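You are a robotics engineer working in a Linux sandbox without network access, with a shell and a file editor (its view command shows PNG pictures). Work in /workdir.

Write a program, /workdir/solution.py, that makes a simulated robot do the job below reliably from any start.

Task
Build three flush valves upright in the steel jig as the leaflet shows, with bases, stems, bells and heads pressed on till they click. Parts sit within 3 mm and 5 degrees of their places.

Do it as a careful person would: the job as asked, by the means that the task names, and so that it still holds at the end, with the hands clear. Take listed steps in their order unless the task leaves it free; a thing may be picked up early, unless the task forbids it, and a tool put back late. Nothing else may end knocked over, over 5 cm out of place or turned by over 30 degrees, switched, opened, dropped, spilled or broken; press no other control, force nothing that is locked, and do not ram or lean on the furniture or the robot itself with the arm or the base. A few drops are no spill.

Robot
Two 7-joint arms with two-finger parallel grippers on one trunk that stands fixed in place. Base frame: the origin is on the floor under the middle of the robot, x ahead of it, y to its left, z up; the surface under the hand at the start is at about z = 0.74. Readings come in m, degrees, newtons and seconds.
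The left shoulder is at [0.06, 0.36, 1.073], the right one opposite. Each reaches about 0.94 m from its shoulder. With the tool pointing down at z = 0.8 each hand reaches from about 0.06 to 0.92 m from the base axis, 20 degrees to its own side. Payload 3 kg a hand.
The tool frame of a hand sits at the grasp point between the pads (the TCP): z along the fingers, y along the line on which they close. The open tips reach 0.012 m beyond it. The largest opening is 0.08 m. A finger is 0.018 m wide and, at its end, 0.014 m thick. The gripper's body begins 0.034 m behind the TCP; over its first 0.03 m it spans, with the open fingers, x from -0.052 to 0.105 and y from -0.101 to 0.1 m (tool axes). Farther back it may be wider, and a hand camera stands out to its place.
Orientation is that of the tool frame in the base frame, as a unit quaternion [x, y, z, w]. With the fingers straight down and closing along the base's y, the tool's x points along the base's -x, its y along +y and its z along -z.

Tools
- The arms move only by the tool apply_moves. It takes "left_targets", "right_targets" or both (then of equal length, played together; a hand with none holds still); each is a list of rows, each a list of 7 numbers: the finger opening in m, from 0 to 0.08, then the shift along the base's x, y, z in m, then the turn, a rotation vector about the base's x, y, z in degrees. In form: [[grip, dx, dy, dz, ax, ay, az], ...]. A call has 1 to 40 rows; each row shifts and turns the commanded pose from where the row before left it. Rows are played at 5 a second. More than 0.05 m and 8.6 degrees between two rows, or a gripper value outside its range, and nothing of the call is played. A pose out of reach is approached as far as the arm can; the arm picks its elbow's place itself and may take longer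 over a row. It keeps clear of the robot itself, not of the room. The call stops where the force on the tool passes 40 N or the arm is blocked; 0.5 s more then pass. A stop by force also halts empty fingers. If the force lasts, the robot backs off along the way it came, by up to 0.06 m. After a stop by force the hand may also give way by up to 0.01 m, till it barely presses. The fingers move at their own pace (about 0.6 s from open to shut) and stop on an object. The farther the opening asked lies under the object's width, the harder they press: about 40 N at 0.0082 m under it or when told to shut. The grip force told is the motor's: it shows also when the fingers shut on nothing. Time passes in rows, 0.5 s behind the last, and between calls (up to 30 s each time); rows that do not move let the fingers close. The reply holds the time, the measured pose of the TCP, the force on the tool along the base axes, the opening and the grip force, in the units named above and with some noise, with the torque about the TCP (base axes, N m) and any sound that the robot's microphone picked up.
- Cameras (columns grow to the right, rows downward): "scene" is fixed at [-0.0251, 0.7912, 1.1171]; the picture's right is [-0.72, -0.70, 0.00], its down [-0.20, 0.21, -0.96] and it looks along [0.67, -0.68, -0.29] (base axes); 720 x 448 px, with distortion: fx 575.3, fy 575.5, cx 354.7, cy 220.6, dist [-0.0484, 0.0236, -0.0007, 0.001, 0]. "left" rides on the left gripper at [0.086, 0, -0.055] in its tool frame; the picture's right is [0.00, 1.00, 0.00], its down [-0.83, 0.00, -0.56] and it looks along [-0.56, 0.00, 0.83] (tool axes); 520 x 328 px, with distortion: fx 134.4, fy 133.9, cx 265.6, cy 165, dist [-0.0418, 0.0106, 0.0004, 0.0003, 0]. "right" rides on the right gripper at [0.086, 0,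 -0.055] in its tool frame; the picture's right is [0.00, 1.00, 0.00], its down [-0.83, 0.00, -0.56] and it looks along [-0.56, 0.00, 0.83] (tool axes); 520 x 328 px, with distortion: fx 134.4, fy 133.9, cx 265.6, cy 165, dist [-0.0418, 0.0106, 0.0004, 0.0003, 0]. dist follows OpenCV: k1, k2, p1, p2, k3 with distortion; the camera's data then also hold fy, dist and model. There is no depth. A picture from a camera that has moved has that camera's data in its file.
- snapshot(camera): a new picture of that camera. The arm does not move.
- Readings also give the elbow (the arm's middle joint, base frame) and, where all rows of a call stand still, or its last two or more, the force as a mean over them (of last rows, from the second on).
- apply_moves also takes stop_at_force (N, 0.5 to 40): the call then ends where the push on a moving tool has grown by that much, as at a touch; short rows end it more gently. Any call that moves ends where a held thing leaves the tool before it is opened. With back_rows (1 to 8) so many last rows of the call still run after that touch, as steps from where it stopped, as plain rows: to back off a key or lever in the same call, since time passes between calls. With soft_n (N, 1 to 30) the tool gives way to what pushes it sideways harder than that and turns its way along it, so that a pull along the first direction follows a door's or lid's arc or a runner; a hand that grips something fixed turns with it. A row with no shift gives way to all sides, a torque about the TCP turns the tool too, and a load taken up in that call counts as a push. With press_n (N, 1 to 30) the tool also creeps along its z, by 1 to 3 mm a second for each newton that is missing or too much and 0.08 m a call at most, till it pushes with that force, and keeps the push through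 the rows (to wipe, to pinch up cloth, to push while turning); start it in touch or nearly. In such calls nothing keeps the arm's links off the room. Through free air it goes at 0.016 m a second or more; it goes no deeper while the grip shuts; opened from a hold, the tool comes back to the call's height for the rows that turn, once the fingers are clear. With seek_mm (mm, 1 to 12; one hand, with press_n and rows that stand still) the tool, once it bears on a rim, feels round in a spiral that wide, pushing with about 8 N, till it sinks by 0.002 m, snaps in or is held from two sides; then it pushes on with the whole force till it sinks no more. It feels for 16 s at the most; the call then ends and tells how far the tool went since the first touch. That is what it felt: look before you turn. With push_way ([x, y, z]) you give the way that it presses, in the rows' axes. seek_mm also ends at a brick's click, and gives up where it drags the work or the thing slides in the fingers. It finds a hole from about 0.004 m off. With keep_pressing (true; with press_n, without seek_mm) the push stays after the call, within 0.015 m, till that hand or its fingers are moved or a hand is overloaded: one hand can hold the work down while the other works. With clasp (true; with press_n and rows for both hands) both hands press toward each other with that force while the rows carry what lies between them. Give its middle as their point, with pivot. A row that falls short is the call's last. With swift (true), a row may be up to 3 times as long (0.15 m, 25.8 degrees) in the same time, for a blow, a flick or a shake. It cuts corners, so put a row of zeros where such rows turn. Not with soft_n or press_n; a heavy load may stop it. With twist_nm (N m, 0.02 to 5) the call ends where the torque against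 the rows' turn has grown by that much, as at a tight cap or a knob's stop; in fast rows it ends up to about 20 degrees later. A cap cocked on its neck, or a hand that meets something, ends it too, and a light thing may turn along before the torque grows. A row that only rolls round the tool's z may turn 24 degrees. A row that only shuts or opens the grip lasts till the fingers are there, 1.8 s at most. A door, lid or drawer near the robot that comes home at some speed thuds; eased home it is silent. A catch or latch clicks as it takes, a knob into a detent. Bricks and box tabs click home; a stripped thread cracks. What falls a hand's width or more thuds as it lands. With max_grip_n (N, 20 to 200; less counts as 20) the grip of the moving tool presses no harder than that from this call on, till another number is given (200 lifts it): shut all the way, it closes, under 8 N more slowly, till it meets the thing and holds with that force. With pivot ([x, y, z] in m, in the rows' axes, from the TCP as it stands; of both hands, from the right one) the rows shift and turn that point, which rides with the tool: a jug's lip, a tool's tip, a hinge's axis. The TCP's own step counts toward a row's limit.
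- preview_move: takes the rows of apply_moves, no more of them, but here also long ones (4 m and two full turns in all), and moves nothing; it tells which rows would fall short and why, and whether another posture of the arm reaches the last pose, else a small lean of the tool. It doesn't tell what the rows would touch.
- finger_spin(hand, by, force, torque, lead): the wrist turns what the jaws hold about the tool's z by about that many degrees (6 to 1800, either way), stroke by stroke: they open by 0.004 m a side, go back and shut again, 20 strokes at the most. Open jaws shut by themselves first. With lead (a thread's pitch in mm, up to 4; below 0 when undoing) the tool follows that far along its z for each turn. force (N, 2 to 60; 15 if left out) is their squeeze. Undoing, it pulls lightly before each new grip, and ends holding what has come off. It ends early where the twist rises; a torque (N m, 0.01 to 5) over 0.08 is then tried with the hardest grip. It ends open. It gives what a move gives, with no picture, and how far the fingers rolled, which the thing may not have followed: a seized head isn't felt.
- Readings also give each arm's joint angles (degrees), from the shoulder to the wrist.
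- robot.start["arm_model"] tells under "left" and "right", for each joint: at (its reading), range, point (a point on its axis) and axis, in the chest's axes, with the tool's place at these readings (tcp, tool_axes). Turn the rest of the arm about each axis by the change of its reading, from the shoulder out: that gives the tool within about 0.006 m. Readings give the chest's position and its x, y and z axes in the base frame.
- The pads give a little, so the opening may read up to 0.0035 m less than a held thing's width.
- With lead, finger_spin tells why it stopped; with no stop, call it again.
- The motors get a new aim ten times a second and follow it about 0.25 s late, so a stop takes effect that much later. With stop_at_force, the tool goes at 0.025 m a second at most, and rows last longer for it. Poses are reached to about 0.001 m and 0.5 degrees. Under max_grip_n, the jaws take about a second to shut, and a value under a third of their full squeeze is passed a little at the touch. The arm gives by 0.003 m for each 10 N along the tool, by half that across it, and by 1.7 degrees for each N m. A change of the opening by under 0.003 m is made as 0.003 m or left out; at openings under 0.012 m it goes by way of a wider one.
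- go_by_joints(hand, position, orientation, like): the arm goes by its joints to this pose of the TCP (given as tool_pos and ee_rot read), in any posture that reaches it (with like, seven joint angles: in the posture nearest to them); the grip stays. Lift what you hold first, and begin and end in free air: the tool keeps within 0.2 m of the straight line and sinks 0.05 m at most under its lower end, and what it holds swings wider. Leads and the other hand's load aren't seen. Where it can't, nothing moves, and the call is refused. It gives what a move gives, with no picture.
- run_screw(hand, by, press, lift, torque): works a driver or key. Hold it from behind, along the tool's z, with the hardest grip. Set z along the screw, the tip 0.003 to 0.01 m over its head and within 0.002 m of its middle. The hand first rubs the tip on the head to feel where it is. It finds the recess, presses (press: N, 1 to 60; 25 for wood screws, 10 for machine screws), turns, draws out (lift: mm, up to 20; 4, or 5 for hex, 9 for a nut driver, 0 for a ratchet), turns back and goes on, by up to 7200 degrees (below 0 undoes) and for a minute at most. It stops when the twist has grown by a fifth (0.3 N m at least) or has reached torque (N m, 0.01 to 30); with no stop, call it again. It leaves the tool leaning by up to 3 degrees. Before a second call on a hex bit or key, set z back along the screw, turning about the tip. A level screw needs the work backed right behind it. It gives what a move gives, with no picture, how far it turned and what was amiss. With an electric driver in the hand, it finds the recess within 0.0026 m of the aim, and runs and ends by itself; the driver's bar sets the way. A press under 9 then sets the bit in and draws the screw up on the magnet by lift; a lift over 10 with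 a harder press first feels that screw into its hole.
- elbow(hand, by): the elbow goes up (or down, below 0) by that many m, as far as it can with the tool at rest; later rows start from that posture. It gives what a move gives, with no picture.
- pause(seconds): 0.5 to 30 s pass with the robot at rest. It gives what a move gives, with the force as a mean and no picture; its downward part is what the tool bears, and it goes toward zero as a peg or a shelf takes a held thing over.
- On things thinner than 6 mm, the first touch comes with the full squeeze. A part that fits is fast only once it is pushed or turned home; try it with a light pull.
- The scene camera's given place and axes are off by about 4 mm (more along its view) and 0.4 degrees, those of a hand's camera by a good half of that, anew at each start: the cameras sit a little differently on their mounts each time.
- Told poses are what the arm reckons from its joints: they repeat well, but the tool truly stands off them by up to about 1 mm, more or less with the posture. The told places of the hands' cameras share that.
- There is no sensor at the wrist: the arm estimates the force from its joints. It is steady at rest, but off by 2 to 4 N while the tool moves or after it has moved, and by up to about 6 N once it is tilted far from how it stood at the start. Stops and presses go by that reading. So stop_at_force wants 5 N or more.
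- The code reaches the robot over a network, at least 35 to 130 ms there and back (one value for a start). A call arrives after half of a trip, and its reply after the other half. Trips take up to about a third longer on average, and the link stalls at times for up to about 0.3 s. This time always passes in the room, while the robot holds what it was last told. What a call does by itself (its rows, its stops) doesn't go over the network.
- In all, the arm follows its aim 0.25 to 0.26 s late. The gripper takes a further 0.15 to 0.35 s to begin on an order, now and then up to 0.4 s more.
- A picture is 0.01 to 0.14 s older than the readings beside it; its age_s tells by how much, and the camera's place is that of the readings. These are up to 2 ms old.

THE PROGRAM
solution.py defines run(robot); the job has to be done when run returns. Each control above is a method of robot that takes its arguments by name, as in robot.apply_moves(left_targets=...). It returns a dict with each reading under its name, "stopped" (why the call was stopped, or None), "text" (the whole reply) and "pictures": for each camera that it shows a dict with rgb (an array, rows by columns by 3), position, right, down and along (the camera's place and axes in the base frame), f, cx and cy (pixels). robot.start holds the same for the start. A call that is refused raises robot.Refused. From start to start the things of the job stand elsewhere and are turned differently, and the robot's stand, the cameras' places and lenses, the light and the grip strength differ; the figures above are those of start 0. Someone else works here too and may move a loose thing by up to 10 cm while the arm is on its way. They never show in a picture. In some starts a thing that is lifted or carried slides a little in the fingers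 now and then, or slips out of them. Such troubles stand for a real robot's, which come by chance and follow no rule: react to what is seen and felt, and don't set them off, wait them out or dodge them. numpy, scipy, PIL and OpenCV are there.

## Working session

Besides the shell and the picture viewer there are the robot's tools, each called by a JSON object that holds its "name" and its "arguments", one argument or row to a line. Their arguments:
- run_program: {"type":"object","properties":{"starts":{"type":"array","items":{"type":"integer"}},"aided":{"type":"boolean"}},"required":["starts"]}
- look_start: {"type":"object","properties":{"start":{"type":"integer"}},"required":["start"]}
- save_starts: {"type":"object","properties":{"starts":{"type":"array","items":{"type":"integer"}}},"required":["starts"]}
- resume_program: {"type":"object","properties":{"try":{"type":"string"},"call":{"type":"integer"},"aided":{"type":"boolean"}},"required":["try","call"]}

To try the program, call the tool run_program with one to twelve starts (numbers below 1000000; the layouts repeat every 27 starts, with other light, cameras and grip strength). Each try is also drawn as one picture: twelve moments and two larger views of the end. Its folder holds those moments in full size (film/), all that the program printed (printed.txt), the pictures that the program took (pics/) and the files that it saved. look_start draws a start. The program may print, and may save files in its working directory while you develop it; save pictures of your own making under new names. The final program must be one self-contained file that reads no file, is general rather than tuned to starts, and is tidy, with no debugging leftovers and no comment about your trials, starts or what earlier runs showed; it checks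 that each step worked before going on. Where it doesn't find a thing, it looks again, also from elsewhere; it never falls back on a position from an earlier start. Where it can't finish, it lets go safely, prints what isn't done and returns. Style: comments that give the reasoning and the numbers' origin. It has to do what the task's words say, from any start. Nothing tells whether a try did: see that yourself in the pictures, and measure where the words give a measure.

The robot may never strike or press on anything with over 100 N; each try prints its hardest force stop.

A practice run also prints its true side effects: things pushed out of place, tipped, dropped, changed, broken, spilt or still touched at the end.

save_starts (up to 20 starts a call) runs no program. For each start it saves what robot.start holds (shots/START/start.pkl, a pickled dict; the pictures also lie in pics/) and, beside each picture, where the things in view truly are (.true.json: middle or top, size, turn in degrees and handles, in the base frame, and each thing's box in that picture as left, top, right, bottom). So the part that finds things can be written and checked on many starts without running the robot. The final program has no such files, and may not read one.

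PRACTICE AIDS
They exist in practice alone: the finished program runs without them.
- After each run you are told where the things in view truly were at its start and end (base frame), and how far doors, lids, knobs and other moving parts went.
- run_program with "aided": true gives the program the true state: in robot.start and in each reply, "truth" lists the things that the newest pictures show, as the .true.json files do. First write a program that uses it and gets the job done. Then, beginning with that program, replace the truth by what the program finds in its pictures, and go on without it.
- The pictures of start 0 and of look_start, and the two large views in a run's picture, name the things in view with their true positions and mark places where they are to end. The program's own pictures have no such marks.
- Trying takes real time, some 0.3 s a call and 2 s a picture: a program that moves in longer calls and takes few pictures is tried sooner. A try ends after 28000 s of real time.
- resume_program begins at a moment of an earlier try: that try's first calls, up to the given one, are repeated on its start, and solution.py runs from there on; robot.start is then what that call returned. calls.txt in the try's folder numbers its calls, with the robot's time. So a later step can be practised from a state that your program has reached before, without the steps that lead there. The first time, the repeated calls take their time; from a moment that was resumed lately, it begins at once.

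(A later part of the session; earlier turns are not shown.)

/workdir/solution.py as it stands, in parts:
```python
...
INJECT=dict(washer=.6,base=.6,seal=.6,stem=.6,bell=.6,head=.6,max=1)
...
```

{"name": "run_program", "arguments": {
  "starts": [133,134,151,152],
  "aided": true
}}

```text
start 133: the program ran to its end; ended at 2625 s after 1512 calls; force stops 0; side effects: fv bell1 on the floor; picture: runs/045_start133/film.png
truly, at the start (base frame, m): outlet washer middle [0.517, 0.427, 0.759], turned -90.0 degrees; disc seal middle [0.619, 0.427, 0.76], turned -90.0 degrees; outlet washer middle [0.517, 0.33, 0.759], turned -90.0 degrees; disc seal middle [0.619, 0.33, 0.76], turned -90.0 degrees; outlet washer middle [0.517, 0.233, 0.759], turned -90.0 degrees; disc seal middle [0.619, 0.233, 0.76], turned -90.0 degrees; outlet base middle [0.725, 0.427, 0.787], turned -90.0 degrees; overflow stem middle [0.802, -0.321, 0.765], turned 171.0 degrees; valve bell middle [0.462, -0.151, 0.779], turned -144.0 degrees; lifting head middle [0.455, -0.032, 0.754], turned 147.0 degrees; outlet base middle [0.725, 0.33, 0.787], turned -65.0 degrees; overflow stem middle [0.731, -0.31, 0.866], turned -90.0 degrees; valve bell middle [0.619, -0.31, 0.805], turned -50.0 degrees; lifting head middle [0.445, -0.336, 0.758], turned -64.0 degrees; outlet base middle [0.725, 0.233, 0.787], turned -40.0 degrees; overflow stem middle [0.729, -0.506, 0.851], turned -17.0 degrees
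truly, at the end (base frame, m): outlet washer middle [0.64, 0.12, 0.801], turned -74.0 degrees; disc seal middle [0.64, 0.01, 0.812], turned -120.0 degrees; disc seal middle [0.641, -0.099, 0.812], turned -69.0 degrees; outlet washer middle [0.64, 0.011, 0.801], turned -119.0 degrees; disc seal middle [0.63, 0.138, 0.806], turned -134.0 degrees; outlet base middle [0.641, -0.1, 0.797], turned 130.0 degrees; overflow stem middle [0.958, -0.45, 0.763], turned -62.0 degrees; valve bell middle [0.47, -0.871, 0.036], turned 21.0 degrees; lifting head middle [0.64, -0.006, 1.034], turned -90.0 degrees; outlet base middle [0.778, -0.004, 0.775], turned 0.0 degrees; overflow stem middle [0.64, 0.01, 0.928], turned -111.0 degrees; valve bell middle [0.641, -0.1, 0.89], turned -31.0 degrees; lifting head middle [0.64, -0.115, 1.034], turned -93.0 degrees; outlet base middle [0.64, 0.011, 0.797], turned -37.0 degrees; overflow stem middle [0.641, -0.099, 0.928], turned 50.0 degrees; valve bell middle [0.64, 0.011, 0.89], turned 126.0 degrees
Not this time: the washer slipped out of the fingers.
Not this time: the base slipped out of the fingers.
Not this time: the base did not come between the fingers.
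Not this time: the seal slipped out of the fingers.
Not this time: the stem slipped out of the fingers.
Not this time: the bell slipped out of the fingers.
Not this time: the bell slipped out of the fingers.
Not this time: the head slipped out of the fingers.
Valve 1 from the left lacks its base, seal, stem, bell, head.

start 134: the program ran to its end; ended at 2549 s after 1571 calls; force stops 0; side effects: none; picture: runs/045_start134/film.png
truly, at the start (base frame, m): outlet washer middle [0.577, 0.437, 0.759], turned -91.0 degrees; disc seal middle [0.679, 0.435, 0.76], turned -91.0 degrees; outlet washer middle [0.575, 0.34, 0.759], turned -91.0 degrees; disc seal middle [0.677, 0.338, 0.76], turned -91.0 degrees; outlet washer middle [0.574, 0.243, 0.759], turned -91.0 degrees; disc seal middle [0.676, 0.241, 0.76], turned -91.0 degrees; outlet base middle [0.864, 0.497, 0.774], turned -70.0 degrees; overflow stem middle [0.934, -0.323, 0.763], turned -14.0 degrees; valve bell middle [0.571, -0.06, 0.776], turned 3.0 degrees; lifting head middle [0.538, -0.215, 0.76], turned 121.0 degrees; outlet base middle [0.783, 0.336, 0.787], turned -66.0 degrees; overflow stem middle [0.927, -0.293, 0.784], turned -54.0 degrees; valve bell middle [0.669, -0.31, 0.805], turned -50.0 degrees; lifting head middle [0.559, -0.316, 0.76], turned -90.0 degrees; outlet base middle [0.782, 0.239, 0.787], turned -41.0 degrees; overflow stem middle [0.781, -0.407, 0.866], turned -90.0 degrees
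truly, at the end (base frame, m): outlet washer middle [0.69, -0.1, 0.801], turned -179.0 degrees; disc seal middle [0.69, 0.12, 0.812], turned -150.0 degrees; outlet washer middle [0.691, 0.12, 0.801], turned -119.0 degrees; disc seal middle [0.69, 0.01, 0.812], turned -141.0 degrees; outlet washer middle [0.69, 0.011, 0.801], turned -80.0 degrees; disc seal middle [0.69, -0.101, 0.812], turned -68.0 degrees; outlet base middle [0.691, 0.12, 0.797], turned 156.0 degrees; overflow stem middle [0.69, -0.101, 0.928], turned 88.0 degrees; valve bell middle [0.691, 0.12, 0.89], turned 178.0 degrees; lifting head middle [0.69, -0.117, 1.034], turned -91.0 degrees; outlet base middle [0.69, -0.1, 0.797], turned -56.0 degrees; overflow stem middle [0.69, 0.01, 0.928], turned 172.0 degrees; valve bell middle [0.69, 0.011, 0.89], turned 10.0 degrees; lifting head middle [0.69, 0.104, 1.034], turned -90.0 degrees; outlet base middle [0.69, 0.011, 0.797], turned -50.0 degrees; overflow stem middle [0.69, 0.12, 0.928], turned -49.0 degrees
Not this time: the washer slipped out of the fingers.
Not this time: the washer slipped out of the fingers.
Not this time: the seal slipped out of the fingers.
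Not this time: the stem slipped out of the fingers.
Not this time: the bell slipped out of the fingers.
Not this time: the head slipped out of the fingers.
All three valves are built.

start 151: the program ran to its end; ended at 1762 s after 1145 calls; force stops 0; side effects: none; picture: runs/045_start151/film.png
truly, at the start (base frame, m): outlet washer middle [0.417, 0.377, 0.759], turned -90.0 degrees; disc seal middle [0.519, 0.377, 0.76], turned -90.0 degrees; outlet washer middle [0.417, 0.28, 0.759], turned -90.0 degrees; disc seal middle [0.519, 0.28, 0.76], turned -90.0 degrees; outlet washer middle [0.417, 0.183, 0.759], turned -90.0 degrees; disc seal middle [0.519, 0.183, 0.76], turned -90.0 degrees; outlet base middle [0.625, 0.377, 0.787], turned -90.0 degrees; overflow stem middle [0.631, -0.263, 0.866], turned -90.0 degrees; valve bell middle [0.519, -0.263, 0.805], turned -90.0 degrees; lifting head middle [0.357, -0.235, 0.76], turned 154.0 degrees; outlet base middle [0.625, 0.28, 0.787], turned -65.0 degrees; overflow stem middle [0.706, -0.343, 0.765], turned 166.0 degrees; valve bell middle [0.519, -0.36, 0.805], turned -50.0 degrees; lifting head middle [0.38, -0.357, 0.76], turned 56.0 degrees; outlet base middle [0.625, 0.183, 0.787], turned -40.0 degrees; overflow stem middle [0.679, -0.486, 0.763], turned -156.0 degrees
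truly, at the end (base frame, m): outlet washer middle [0.54, 0.07, 0.801], turned -118.0 degrees; disc seal middle [0.539, -0.039, 0.812], turned -160.0 degrees; disc seal middle [0.539, 0.071, 0.812], turned -148.0 degrees; outlet washer middle [0.54, -0.151, 0.801], turned -90.0 degrees; disc seal middle [0.541, -0.151, 0.812], turned -73.0 degrees; outlet base middle [0.54, 0.07, 0.797], turned -117.0 degrees; overflow stem middle [0.539, 0.071, 0.928], turned -91.0 degrees; valve bell middle [0.539, -0.04, 0.89], turned -81.0 degrees; lifting head middle [0.541, -0.168, 1.034], turned -90.0 degrees; outlet base middle [0.54, -0.151, 0.797], turned -157.0 degrees; overflow stem middle [0.539, -0.039, 0.928], turned -98.0 degrees; valve bell middle [0.54, 0.07, 0.89], turned 170.0 degrees; lifting head middle [0.539, -0.056, 1.034], turned -91.0 degrees; outlet base middle [0.539, -0.04, 0.797], turned -100.0 degrees; overflow stem middle [0.541, -0.151, 0.928], turned 21.0 degrees; valve bell middle [0.54, -0.151, 0.89], turned 167.0 degrees
Not this time: the washer slipped out of the fingers.
Not this time: the base slipped out of the fingers.
Not this time: the seal slipped out of the fingers.
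Not this time: the stem lies otherwise than planned for.
Not this time: the stem slipped out of the fingers.
Not this time: the bell slipped out of the fingers.
Not this time: the head slipped out of the fingers.
Not this time: the head is not where it was.
All three valves are built.

start 152: the program ran to its end; ended at 3328 s after 2374 calls; force stops 2, the hardest at 50 N; side effects: fv head3 on the floor; picture: runs/045_start152/film.png
truly, at the start (base frame, m): outlet washer middle [0.616, 0.28, 0.759], turned -88.0 degrees; disc seal middle [0.718, 0.284, 0.76], turned -88.0 degrees; outlet washer middle [0.62, 0.183, 0.759], turned -88.0 degrees; disc seal middle [0.722, 0.187, 0.76], turned -88.0 degrees; outlet washer middle [0.624, 0.086, 0.759], turned -88.0 degrees; disc seal middle [0.726, 0.09, 0.76], turned -88.0 degrees; outlet base middle [0.824, 0.288, 0.787], turned -88.0 degrees; overflow stem middle [0.831, -0.363, 0.866], turned -90.0 degrees; valve bell middle [0.719, -0.363, 0.805], turned -90.0 degrees; lifting head middle [0.626, -0.358, 0.76], turned 100.0 degrees; outlet base middle [0.828, 0.191, 0.787], turned -63.0 degrees; overflow stem middle [0.831, -0.46, 0.866], turned -90.0 degrees; valve bell middle [0.719, -0.46, 0.805], turned -50.0 degrees; lifting head middle [0.535, -0.452, 0.757], turned 130.0 degrees; outlet base middle [0.832, 0.094, 0.787], turned -38.0 degrees; overflow stem middle [0.869, -0.577, 0.767], turned 131.0 degrees
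truly, at the end (base frame, m): outlet washer middle [0.741, -0.03, 0.801], turned 159.0 degrees; disc seal middle [0.718, 0.284, 0.76], turned -88.0 degrees; outlet washer middle [0.741, -0.14, 0.801], turned -98.0 degrees; disc seal middle [0.741, -0.14, 0.812], turned -57.0 degrees; outlet washer middle [0.74, -0.251, 0.801], turned -146.0 degrees; disc seal middle [0.74, -0.252, 0.812], turned -117.0 degrees; outlet base middle [0.741, -0.14, 0.797], turned -157.0 degrees; overflow stem middle [0.74, -0.252, 0.928], turned 180.0 degrees; valve bell middle [0.635, -0.617, 0.804], turned -89.0 degrees; lifting head middle [0.74, -0.267, 1.034], turned -91.0 degrees; outlet base middle [0.74, -0.251, 0.797], turned -121.0 degrees; overflow stem middle [0.741, -0.14, 0.928], turned -101.0 degrees; valve bell middle [0.74, -0.251, 0.89], turned -40.0 degrees; lifting head middle [0.742, -0.156, 1.033], turned -89.0 degrees; outlet base middle [0.621, 0.38, 0.782], turned -109.0 degrees; overflow stem middle [0.869, -0.578, 0.767], turned 131.0 degrees
Not this time: the washer slipped out of the fingers.
Not this time: the base slipped out of the fingers.
Not this time: the base does not go home.
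Not this time: the base does not go home.
Not this time: the base does not go home.
Not this time: the base does not go home.
Not this time: the base does not go home.
Not this time: the base does not go home.
Not this time: the base does not go home.
Not this time: the base is not where it was.
Not this time: the base does not go home.
Not this time: the base does not go home.
Not this time: the base does not go home.
Not this time: the stem slipped out of the fingers.
Not this time: the head slipped out of the fingers.
Not this time: the bell slipped out of the fingers.
Not this time: a move was stopped (stopped in row 1 (right hand): the force on the tool passed its limit at 40 N (the readings are from after the stop); the commanded pose is now the measured one).
Valve 1 from the left lacks its base, seal, stem, bell, head.
```

```bash
cd /workdir; cat > ev.sh <<'E'
#!/bin/bash
# ev.sh RUN START FROM TO : main events
grep -E " (INJECT|found|plan|TROUBLE|inspect|placed|STOPPED|HEARD) " runs/$(printf %03d $1)_start$2/log.txt | grep -vE "snap$|left the tool|slipped" | awk -v a=${3:-0} -v b=${4:-99999} '$1>=a && $1<=b' | sed 's/ real [0-9]* s//;s/plan ----- /P /;s/trouble TROUBLE/T/;s/  */ /g' | cut -c1-${5:-120}
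E
chmod +x ev.sh; for s in 133 152; do echo == $s; ./ev.sh 45 $s | grep -A3 INJECT | grep -v "^--"; done
```

```text
== 133
252 INJECT washer f 0.51 [530.5 333.9 864.2]
254 HEARD apply thud
291 found washer sup 0.78/295 [528.5 338.7 756.4] tilt 20 err[ 0.5 0.7 -2.6]/19
291 P washer left h13 p0 cost 0.3 [528.5 338.7 756.4] call 194
365 INJECT base f 0.60 [728.2 239.3 990.9]
400 found base sup 0.63/729 [726. 225. 791.3] tilt 16 err[-0. 1. -0.7]/16
400 found base sup 0.62/614 [778.5 -3.9 772.7] tilt 71 err[ 0.5 0.1 -2.3]/72
400 P base left h89 p0 cost 0.8 [725.2 427.4 788.2] call 274
1139 INJECT seal f 0.54 [632.7 132.8 922.4]
1140 HEARD apply thud
1175 found seal sup 0.87/224 [629.9 138.5 804.5] tilt 0 err[-0.1 0.5 -1.5]/0
1175 P seal left h10 p0 cost 0.5 [619. 331. 759.4] call 697
1360 INJECT stem f 0.80 [ 680. -175.5 981.7]
1361 HEARD apply thud
1390 found stem sup 0.56/680 [ 733.3 -305. 787.9] tilt 82 err[-1.7 2. -0.1]/82
1678 found stem sup 0.55/587 [ 956.3 -448.9 761. ] tilt 97 err[-1.7 1.1 -2. ]/96
1807 INJECT bell f 0.54 [ 350.2 -132.2 1220.1]
1809 HEARD apply thud, thud
1810 HEARD apply thud
2225 found bell sup 0.40/103 [ 855.5 -144.8 781. ] tilt 106 
2491 INJECT head f 0.78 [ 625.2 -170.5 1087.5]
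2492 HEARD apply thud
2524 found head sup 0.73/463 [ 623.5 -207.3 760.4] tilt 1 
2524 P head left h21 p0 cost 2.1 [ 445.3 -334.5 758.5] call 1455
== 152
253 INJECT washer f 0.75 [696.3 -11.5 854.9]
284 found washer sup 0.87/300 [633.9 -41.6 742.7] tilt 0 err[ 0.9 -0.6 -0.3]/180
284 P washer right h13 p0 cost 1.3 [633.9 -41.6 742.7] call 198
343 inspect #22 washer sup 0.73/92 [ 1.1 -1.9 0.1] tilt 0.0 err[ 0.7 1.1 -0.4]/178
371 INJECT base f 0.61 [ 825.4 -106.4 868.8]
399 found base sup 0.68/602 [868.3 21.7 785.2] tilt 174 err[0.3 1.7 1.2]/174
399 P base left h86 p-78 cost 4.9 [827.6 191.3 788.6] call 282
509 P base left h86 p-78 cost 3.6 [823.2 288.1 789. ] call 373
2734 INJECT stem f 0.83 [ 752.9 -242.1 988.9]
2761 found head sup 0.62/469 [ 627.7 -356.3 760.2] tilt 0 err[1.7 0.7 0.2]/0
2761 found stem sup 0.57/750 [ 640.2 -315.7 816.1] tilt 120 err[1.2 1.3 0.1]/121
2761 P stem right h120 p-89 cost 1.5 [ 640.2 -315.7 816.1] call 2028
2992 INJECT head f 1.00 [ 740.3 -156.1 1091.7]
3021 found head sup 0.59/354 [ 627.5 -351.5 769.9] tilt 42 err[1.5 5.5 9.9]/0
3021 P head right h17 p0 cost 1.7 [ 553.5 -613. 756.5] call 2190
3082 P bell right h93 p0 cost 0.2 ASIDE to [ 620.7 -639.2] [ 720. -361.5 806.1] call 2224
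3112 INJECT bell f 0.89 [ 637.9 -611. 838.9]
3140 found bell sup 0.79/561 [ 637.2 -615.8 804.3] tilt 7 err[2.2 1.2 0.3]/7
3140 P head right h16 p-20 cost 2.1 [ 627.5 -351.5 769.9] call 2270
3169 STOPPED apply_moves stopped in row 1 (right hand): the force on the tool passed its limit at 40 N (the readings are
```

```bash
cd /workdir && ./ev.sh 45 133 400 1100 | head -20; echo; awk '$1>=399 && $1<=510' runs/045_start152/log.txt | cut -c1-140 | grep -v furniture | head -34;  ./ev.sh 45 152 510 2400 | grep " P " | head -14
```

```text
400 found base sup 0.63/729 [726. 225. 791.3] tilt 16 err[-0. 1. -0.7]/16
400 found base sup 0.62/614 [778.5 -3.9 772.7] tilt 71 err[ 0.5 0.1 -2.3]/72
400 P base left h89 p0 cost 0.8 [725.2 427.4 788.2] call 274
459 P base left h88 p0 cost 0.3 [726. 225. 791.3] call 306
480 T the base did not come between the fingers call 321 [728.8 209.6 840.6]
512 found base sup 0.65/744 [725.1 232.4 787.7] tilt 0 err[0.1 0.4 0.7]/0
512 P base left h88 p0 cost 0.4 [725.1 232.4 787.7] call 343
565 plan none
652 found base sup 0.57/741 [778.9 -4.1 772.4] tilt 70 err[ 0.9 -0.1 -2.6]/72
652 plan none

399 check seal sup 0.90/225 moved 3.1 err[-0.4  1.4  0.4]/0
399 review #27 [ 818.  -105.9] need 0.51 ba0.68 ba0.68 ba0.68 ba0.30 ba0.29 ba0.29
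399 found base sup 0.68/602 [868.3  21.7 785.2] tilt 174 err[0.3 1.7 1.2]/174
399 plan ----- base left h86 p-78 cost 4.9  [827.6 191.3 788.6] call 282 real 447 s
419 seen #28 base sup 0.76 0.76/134 [ 0.4 -1.7 -0.1  0.  -0.  -0. ] err[ 0.  -1.4  1.5]/0 
423 seen #29 base sup 0.76 0.71/129 [ 0.3 -2.  -0.2  0.  -0.  -0. ] err[-0.1 -1.7  1.4]/0 
426 seen #30 base sup 0.79 0.76/133 [ 0.4 -2.  -0.3  0.  -0.  -0. ] err[-0.  -1.7  1.3]/0 
433 grip gap 66.3 34.6 [ 0.3 -0.1  0.5 -0.  -0.1 -0. ] [-2.8  1.7  6.9]
437 held #31 base sup 0.77/106 [-0.8  1.6 -0.1 -0.1 -0.2 -0.3] err[ 0.1 -1.8 -0.8]/1 L  
441 held #32 base sup 0.81/108 [0.3 0.6 1.5 0.  0.2 0.1] err[-0.1 -2.2 -0.7]/1 L  
444 held #33 base sup 0.81/108 [ 0.  -0.1 -0.2  0.  -0.   0. ] err[-0.4 -1.8 -0.7]/1  
444 sight sup 0.00/0 [0. 0.]  | held [ 0.1 -0.3  0.   0.   0.1  0.2] err[-0.4 -1.7 -0.6]/1
446 above base [-0.2  0.1 55.2] F [-2.4  0.4 -0.3] 
447 touch base [ 0.  -0.  48.5] F [-3.2 -0.9  1.9] STOP
448 touch base [ 0.7 -0.1 48.5] F [-2.8 -2.5  1.6] STOP
453 post dist 256 along 0.94
455 held #34 base sup 0.60/232 [ 0.1  0.1 -1.1 -0.  -0.7 -0. ] err[-0.8 -2.2  0.1]/1  W
455 sight sup 0.40/98 [0.5 0.1]  | held [-0.4  0.2  0.1 -0.  -0.2 -0.1] err[-0.8 -2.4 -0.3]/1 [ 0.5 -1.  -0.7]
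458 above base [-0.   0.  56.9] F [-3.1 -1.1  0.3] 
460 touch base [ 0.3  0.  48. ] F [-2.5  0.9  3. ] STOP
461 touch base [ 0.3 -0.5 48. ] F [-2.6  0.   3.8] STOP
464 held #35 base sup 0.59/231 [ 0.2  0.1 -0.1 -0.  -0.1 -0. ] err[-0.7 -2.1  0.1]/0  W
464 sight sup 0.42/100 [0.6 0.1]  | held [-0.4  0.   0.2  0.  -0.   0.1] err[-0.6 -2.2 -0.3]/0 [ 0.8 -1.  -0.7]
468 above base [ 2.8 -0.1 56. ] F [-2.2  0.9  0.3] 
469 touch base [ 2.7 -0.5 48. ] F [-2.5 -0.3  2.2] STOP
470 touch base [ 2.7 -0.8 47.9] F [-3.2 -0.8  3.5] STOP
474 held #36 base sup 0.62/230 [ 0.3  0.  -0.9 -0.  -0.3 -0. ] err[-1.  -2.4 -0. ]/1  W
474 sight sup 0.43/100 [0.6 0.1]  | held [-0.2  0.   0.   0.  -0.   0. ] err[-1.  -2.5 -0.2]/1 [ 0.5 -0.9 -0.7]
477 above base [-2.4 -0.2 55.8] F [-1.8 -0.7 -0.6] 
478 touch base [-1.1 -0.4 48. ] F [-3.1 -1.   0. ] STOP
480 touch base [-0.6 -0.5 47.8] F [-2.4 -0.8 -0.2] STOP
483 held #37 base sup 0.56/225 [-0.4 -0.1 -2.  -0.  -1.4  0. ] err[ 0.1 -2.1 -0.1]/2  W
483 sight sup 0.43/99 [0.6 0.1]  | held [-0.5 -0.1 -0.2  0.  -0.5  0. ] err[ 0.2 -2.1 -0.5]/2 [ 0.7 -1.  -0.7]
486 above base [ 0.3  3.4 55.4] F [-3.7 -0.5 -0.1] 
610 P base left h22 p105 cost 10.0 ASIDE to [643.7 412.7] [868.3 21.7 785.2] call 466
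662 P base left h88 p0 cost 2.3 [644.3 407.1 775. ] call 497
875 P base left h88 p0 cost 0.8 [620.8 380.5 781.6] call 640
1050 P base left h88 p0 cost 0.8 [620.1 379.3 781.6] call 769
1258 P base left h88 p0 cost 0.8 [620.5 380.9 781.6] call 908
1465 P base left h88 p0 cost 0.9 [621.4 380.6 781.6] call 1046
1621 P base left h88 p0 cost 0.8 [620.8 380.2 781.6] call 1175
1811 P base left h88 p0 cost 0.9 [620.3 379.9 781.7] call 1305
1958 P base left h88 p0 cost 1.0 [620.4 381.4 781.6] call 1430
1995 P base left h88 p0 cost 0.7 [687.8 411.6 783. ] call 1456
2142 P base left h88 p0 cost 1.0 [619.4 382.1 781.6] call 1580
2325 P base left h88 p0 cost 1.2 [620.5 380.7 781.5] call 1711
```

```bash
cd /workdir && awk '$1>=875 && $1<=1050' runs/045_start152/log.txt | cut -c1-140 | grep -vE "furniture|held" | head -24; ./ev.sh 45 152 180 350 | grep -E "inspect"; for f in runs/0{34,36,41,42,45}_*/log.txt; do awk '/plan -----/{if(n)printf "%d",n; n=0} / above base/{n++} END{printf " "}' $f; done; echo;  for k in stem bell head; do for f in runs/0{34,36,41,42,45}_*/log.txt; do awk -v k=$k '/plan -----/{if(n)printf "%d",n; n=0} $2=="above" && $3==k {n++} END{if(n)printf "%d",n; printf " "}' $f; done; echo; done
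```

```text
875 plan ----- base left h88 p0 cost 0.8  [620.8 380.5 781.6] call 640 real 1180 s
881 seen #71 base sup 0.78 0.78/140 [ 0.1  1.5 -0.1  0.   0.   0. ] err[ 0.9  0.  -0.4]/0 
883 seen #72 base sup 0.78 0.75/144 [ 0.1  1.6 -0.1  0.   0.   0. ] err[ 0.9  0.1 -0.5]/0 
892 grip gap 66.6 35.5 [-0.1 -0.4  0.   0.   0.2 -0. ] [-0.8 -1.5  0.1]
905 above base [ 0.2  0.5 55. ] F [-0.1  0.6 -0.6] 
907 touch base [-0.4 -0.7 48. ] F [-0.3 -1.1  0.6] STOP
908 touch base [-0.2 -0.2 48. ] F [0.1 0.5 0.2] STOP
917 post dist 214 along -0.85
922 above base [ 0.6  0.8 56.2] F [-0.1 -1.4 -2. ] 
924 touch base [ 0.8  0.8 49.7] F [ 0.5 -0.4 -1.6] STOP
925 touch base [ 0.1  0.  49.4] F [-1.4  0.7 -1.1] STOP
929 above base [ 2.4  0.2 57.3] F [-2.5  0.4 -1.8] 
933 touch base [ 1.6 -0.1  1.3] F [-1.  -0.2  0.1] STOP
936 press base [ 1.5 -0.4  1. ] F [-3.2  0.4  2.2] STOP
940 press base [ 1.4 -0.4  0.9] F [-4.1  1.4  3.4] STOP
943 press base [ 1.6 -0.5  0.8] F [-4.8  2.3  2.9] STOP
950 above base [ 0.1 -0.6 11.2] F [16.  -8.8  1.3] 
951 touch base [ 0.1 -0.2  9.7] F [-0.8  0.2 -1.5] STOP
953 touch base [ 0.1 -0.4  5.8] F [ 1.3 -0.5 -0.2] STOP
958 press base [ 1.4 -1.2  1.5] F [ 1.6 -0.7  0.9] STOP
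962 press base [ 1.5 -0.8  1.2] F [ 0.8 -0.2  4. ] STOP
968 press base [ 1.  -0.2  0.3] F [-2.4  0.4  2.5] STOP
975 above base [0.8 0.7 9.2] F [  4.3 -13.5  -2.7] 
976 touch base [0.8 0.7 9.1] F [-1.4 -2.  -2. ] STOP
183 inspect #6 washer sup 0.67/114 [-1.3 -1.5 2.2] tilt 0.0 err[-0.4 -0.2 2.7]/0
225 inspect #12 washer sup 0.65/114 [-1.5 -1.1 2.1] tilt 0.0 err[0.2 0.2 2.7]/0
343 inspect #22 washer sup 0.73/92 [ 1.1 -1.9 0.1] tilt 0.0 err[ 0.7 1.1 -0.4]/178
111 111 111 141 111 111 111 111 111 111 211 111 111 111 6666 361 111 111  1 61 111 11 111 111 666666666666 
111 111 111 111 111 211 111 111 111 11 111 111 111 111  11 111 11  1 1 21 11 211 111 11 
111 111 111 111 111 111 111 111 111 11 111 111 111 111  11 211 11  1 1 11 11 111 111 11 
112 111 11 111 111 511 211 111 111 12 111 111 111 111  11 111 21  1 6 11 11 311 111 11 
```

```bash
cd /workdir; ls; wc -l src/*; cat build.py
```

```text
__pycache__
build.py
corr0_left.npy
data.py
dev.py
devtail.py
dm.py
ed.py
errs.py
ev.sh
exp_head.py
geo.py
lab.py
lt.py
lt2.py
m1.py
mont.py
names.py
ortho.py
pics
rect.py
refine.py
refine2.py
runs
shots
solution.py
src
start0
t1.py
t10.py
t11.py
t12.py
t13.py
t14.py
t15.py
t16.py
t17.py
t2.py
t20.py
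t21.py
t22.py
t23.py
t24.py
t25.py
t26.py
t27.py
t28.py
t29.py
t3.py
t30.py
t31.py
t32.py
t33.py
t34.py
t35.py
t36.py
t37.py
t38.py
t39.py
t4.py
t40.py
t41.py
t42.py
t43.py
t44.py
t45.py
t46.py
t47.py
t48.py
t5.py
t6.py
t7.py
t8.py
t9.py
tol.py
tr.sh
v
vis0.py
   100 src/a_base.py
   166 src/b_shape.py
    58 src/c_parts.py
   163 src/d_view.py
    92 src/e_fit.py
   230 src/f_find.py
    99 src/g_grasp.py
    83 src/k_chain.py
   290 src/l_plan.py
   148 src/m_arm.py
   256 src/n_scene.py
   439 src/p_job.py
  2124 total
import glob,sys
text='\n\n'.join(open(f).read() for f in sorted(glob.glob('/workdir/src/*.py')))
if 'dev' in sys.argv: text+='\n\nINJECT=dict(%s)\n'%''.join(sys.argv[2:])+open('/workdir/devtail.py').read()
else: text=''.join(l for l in text.splitlines(True) if not l.strip().startswith('note('))
compile(text,'solution.py','exec'); open('/workdir/solution.py','w').write(text); print(len(text.splitlines()),'lines')
```

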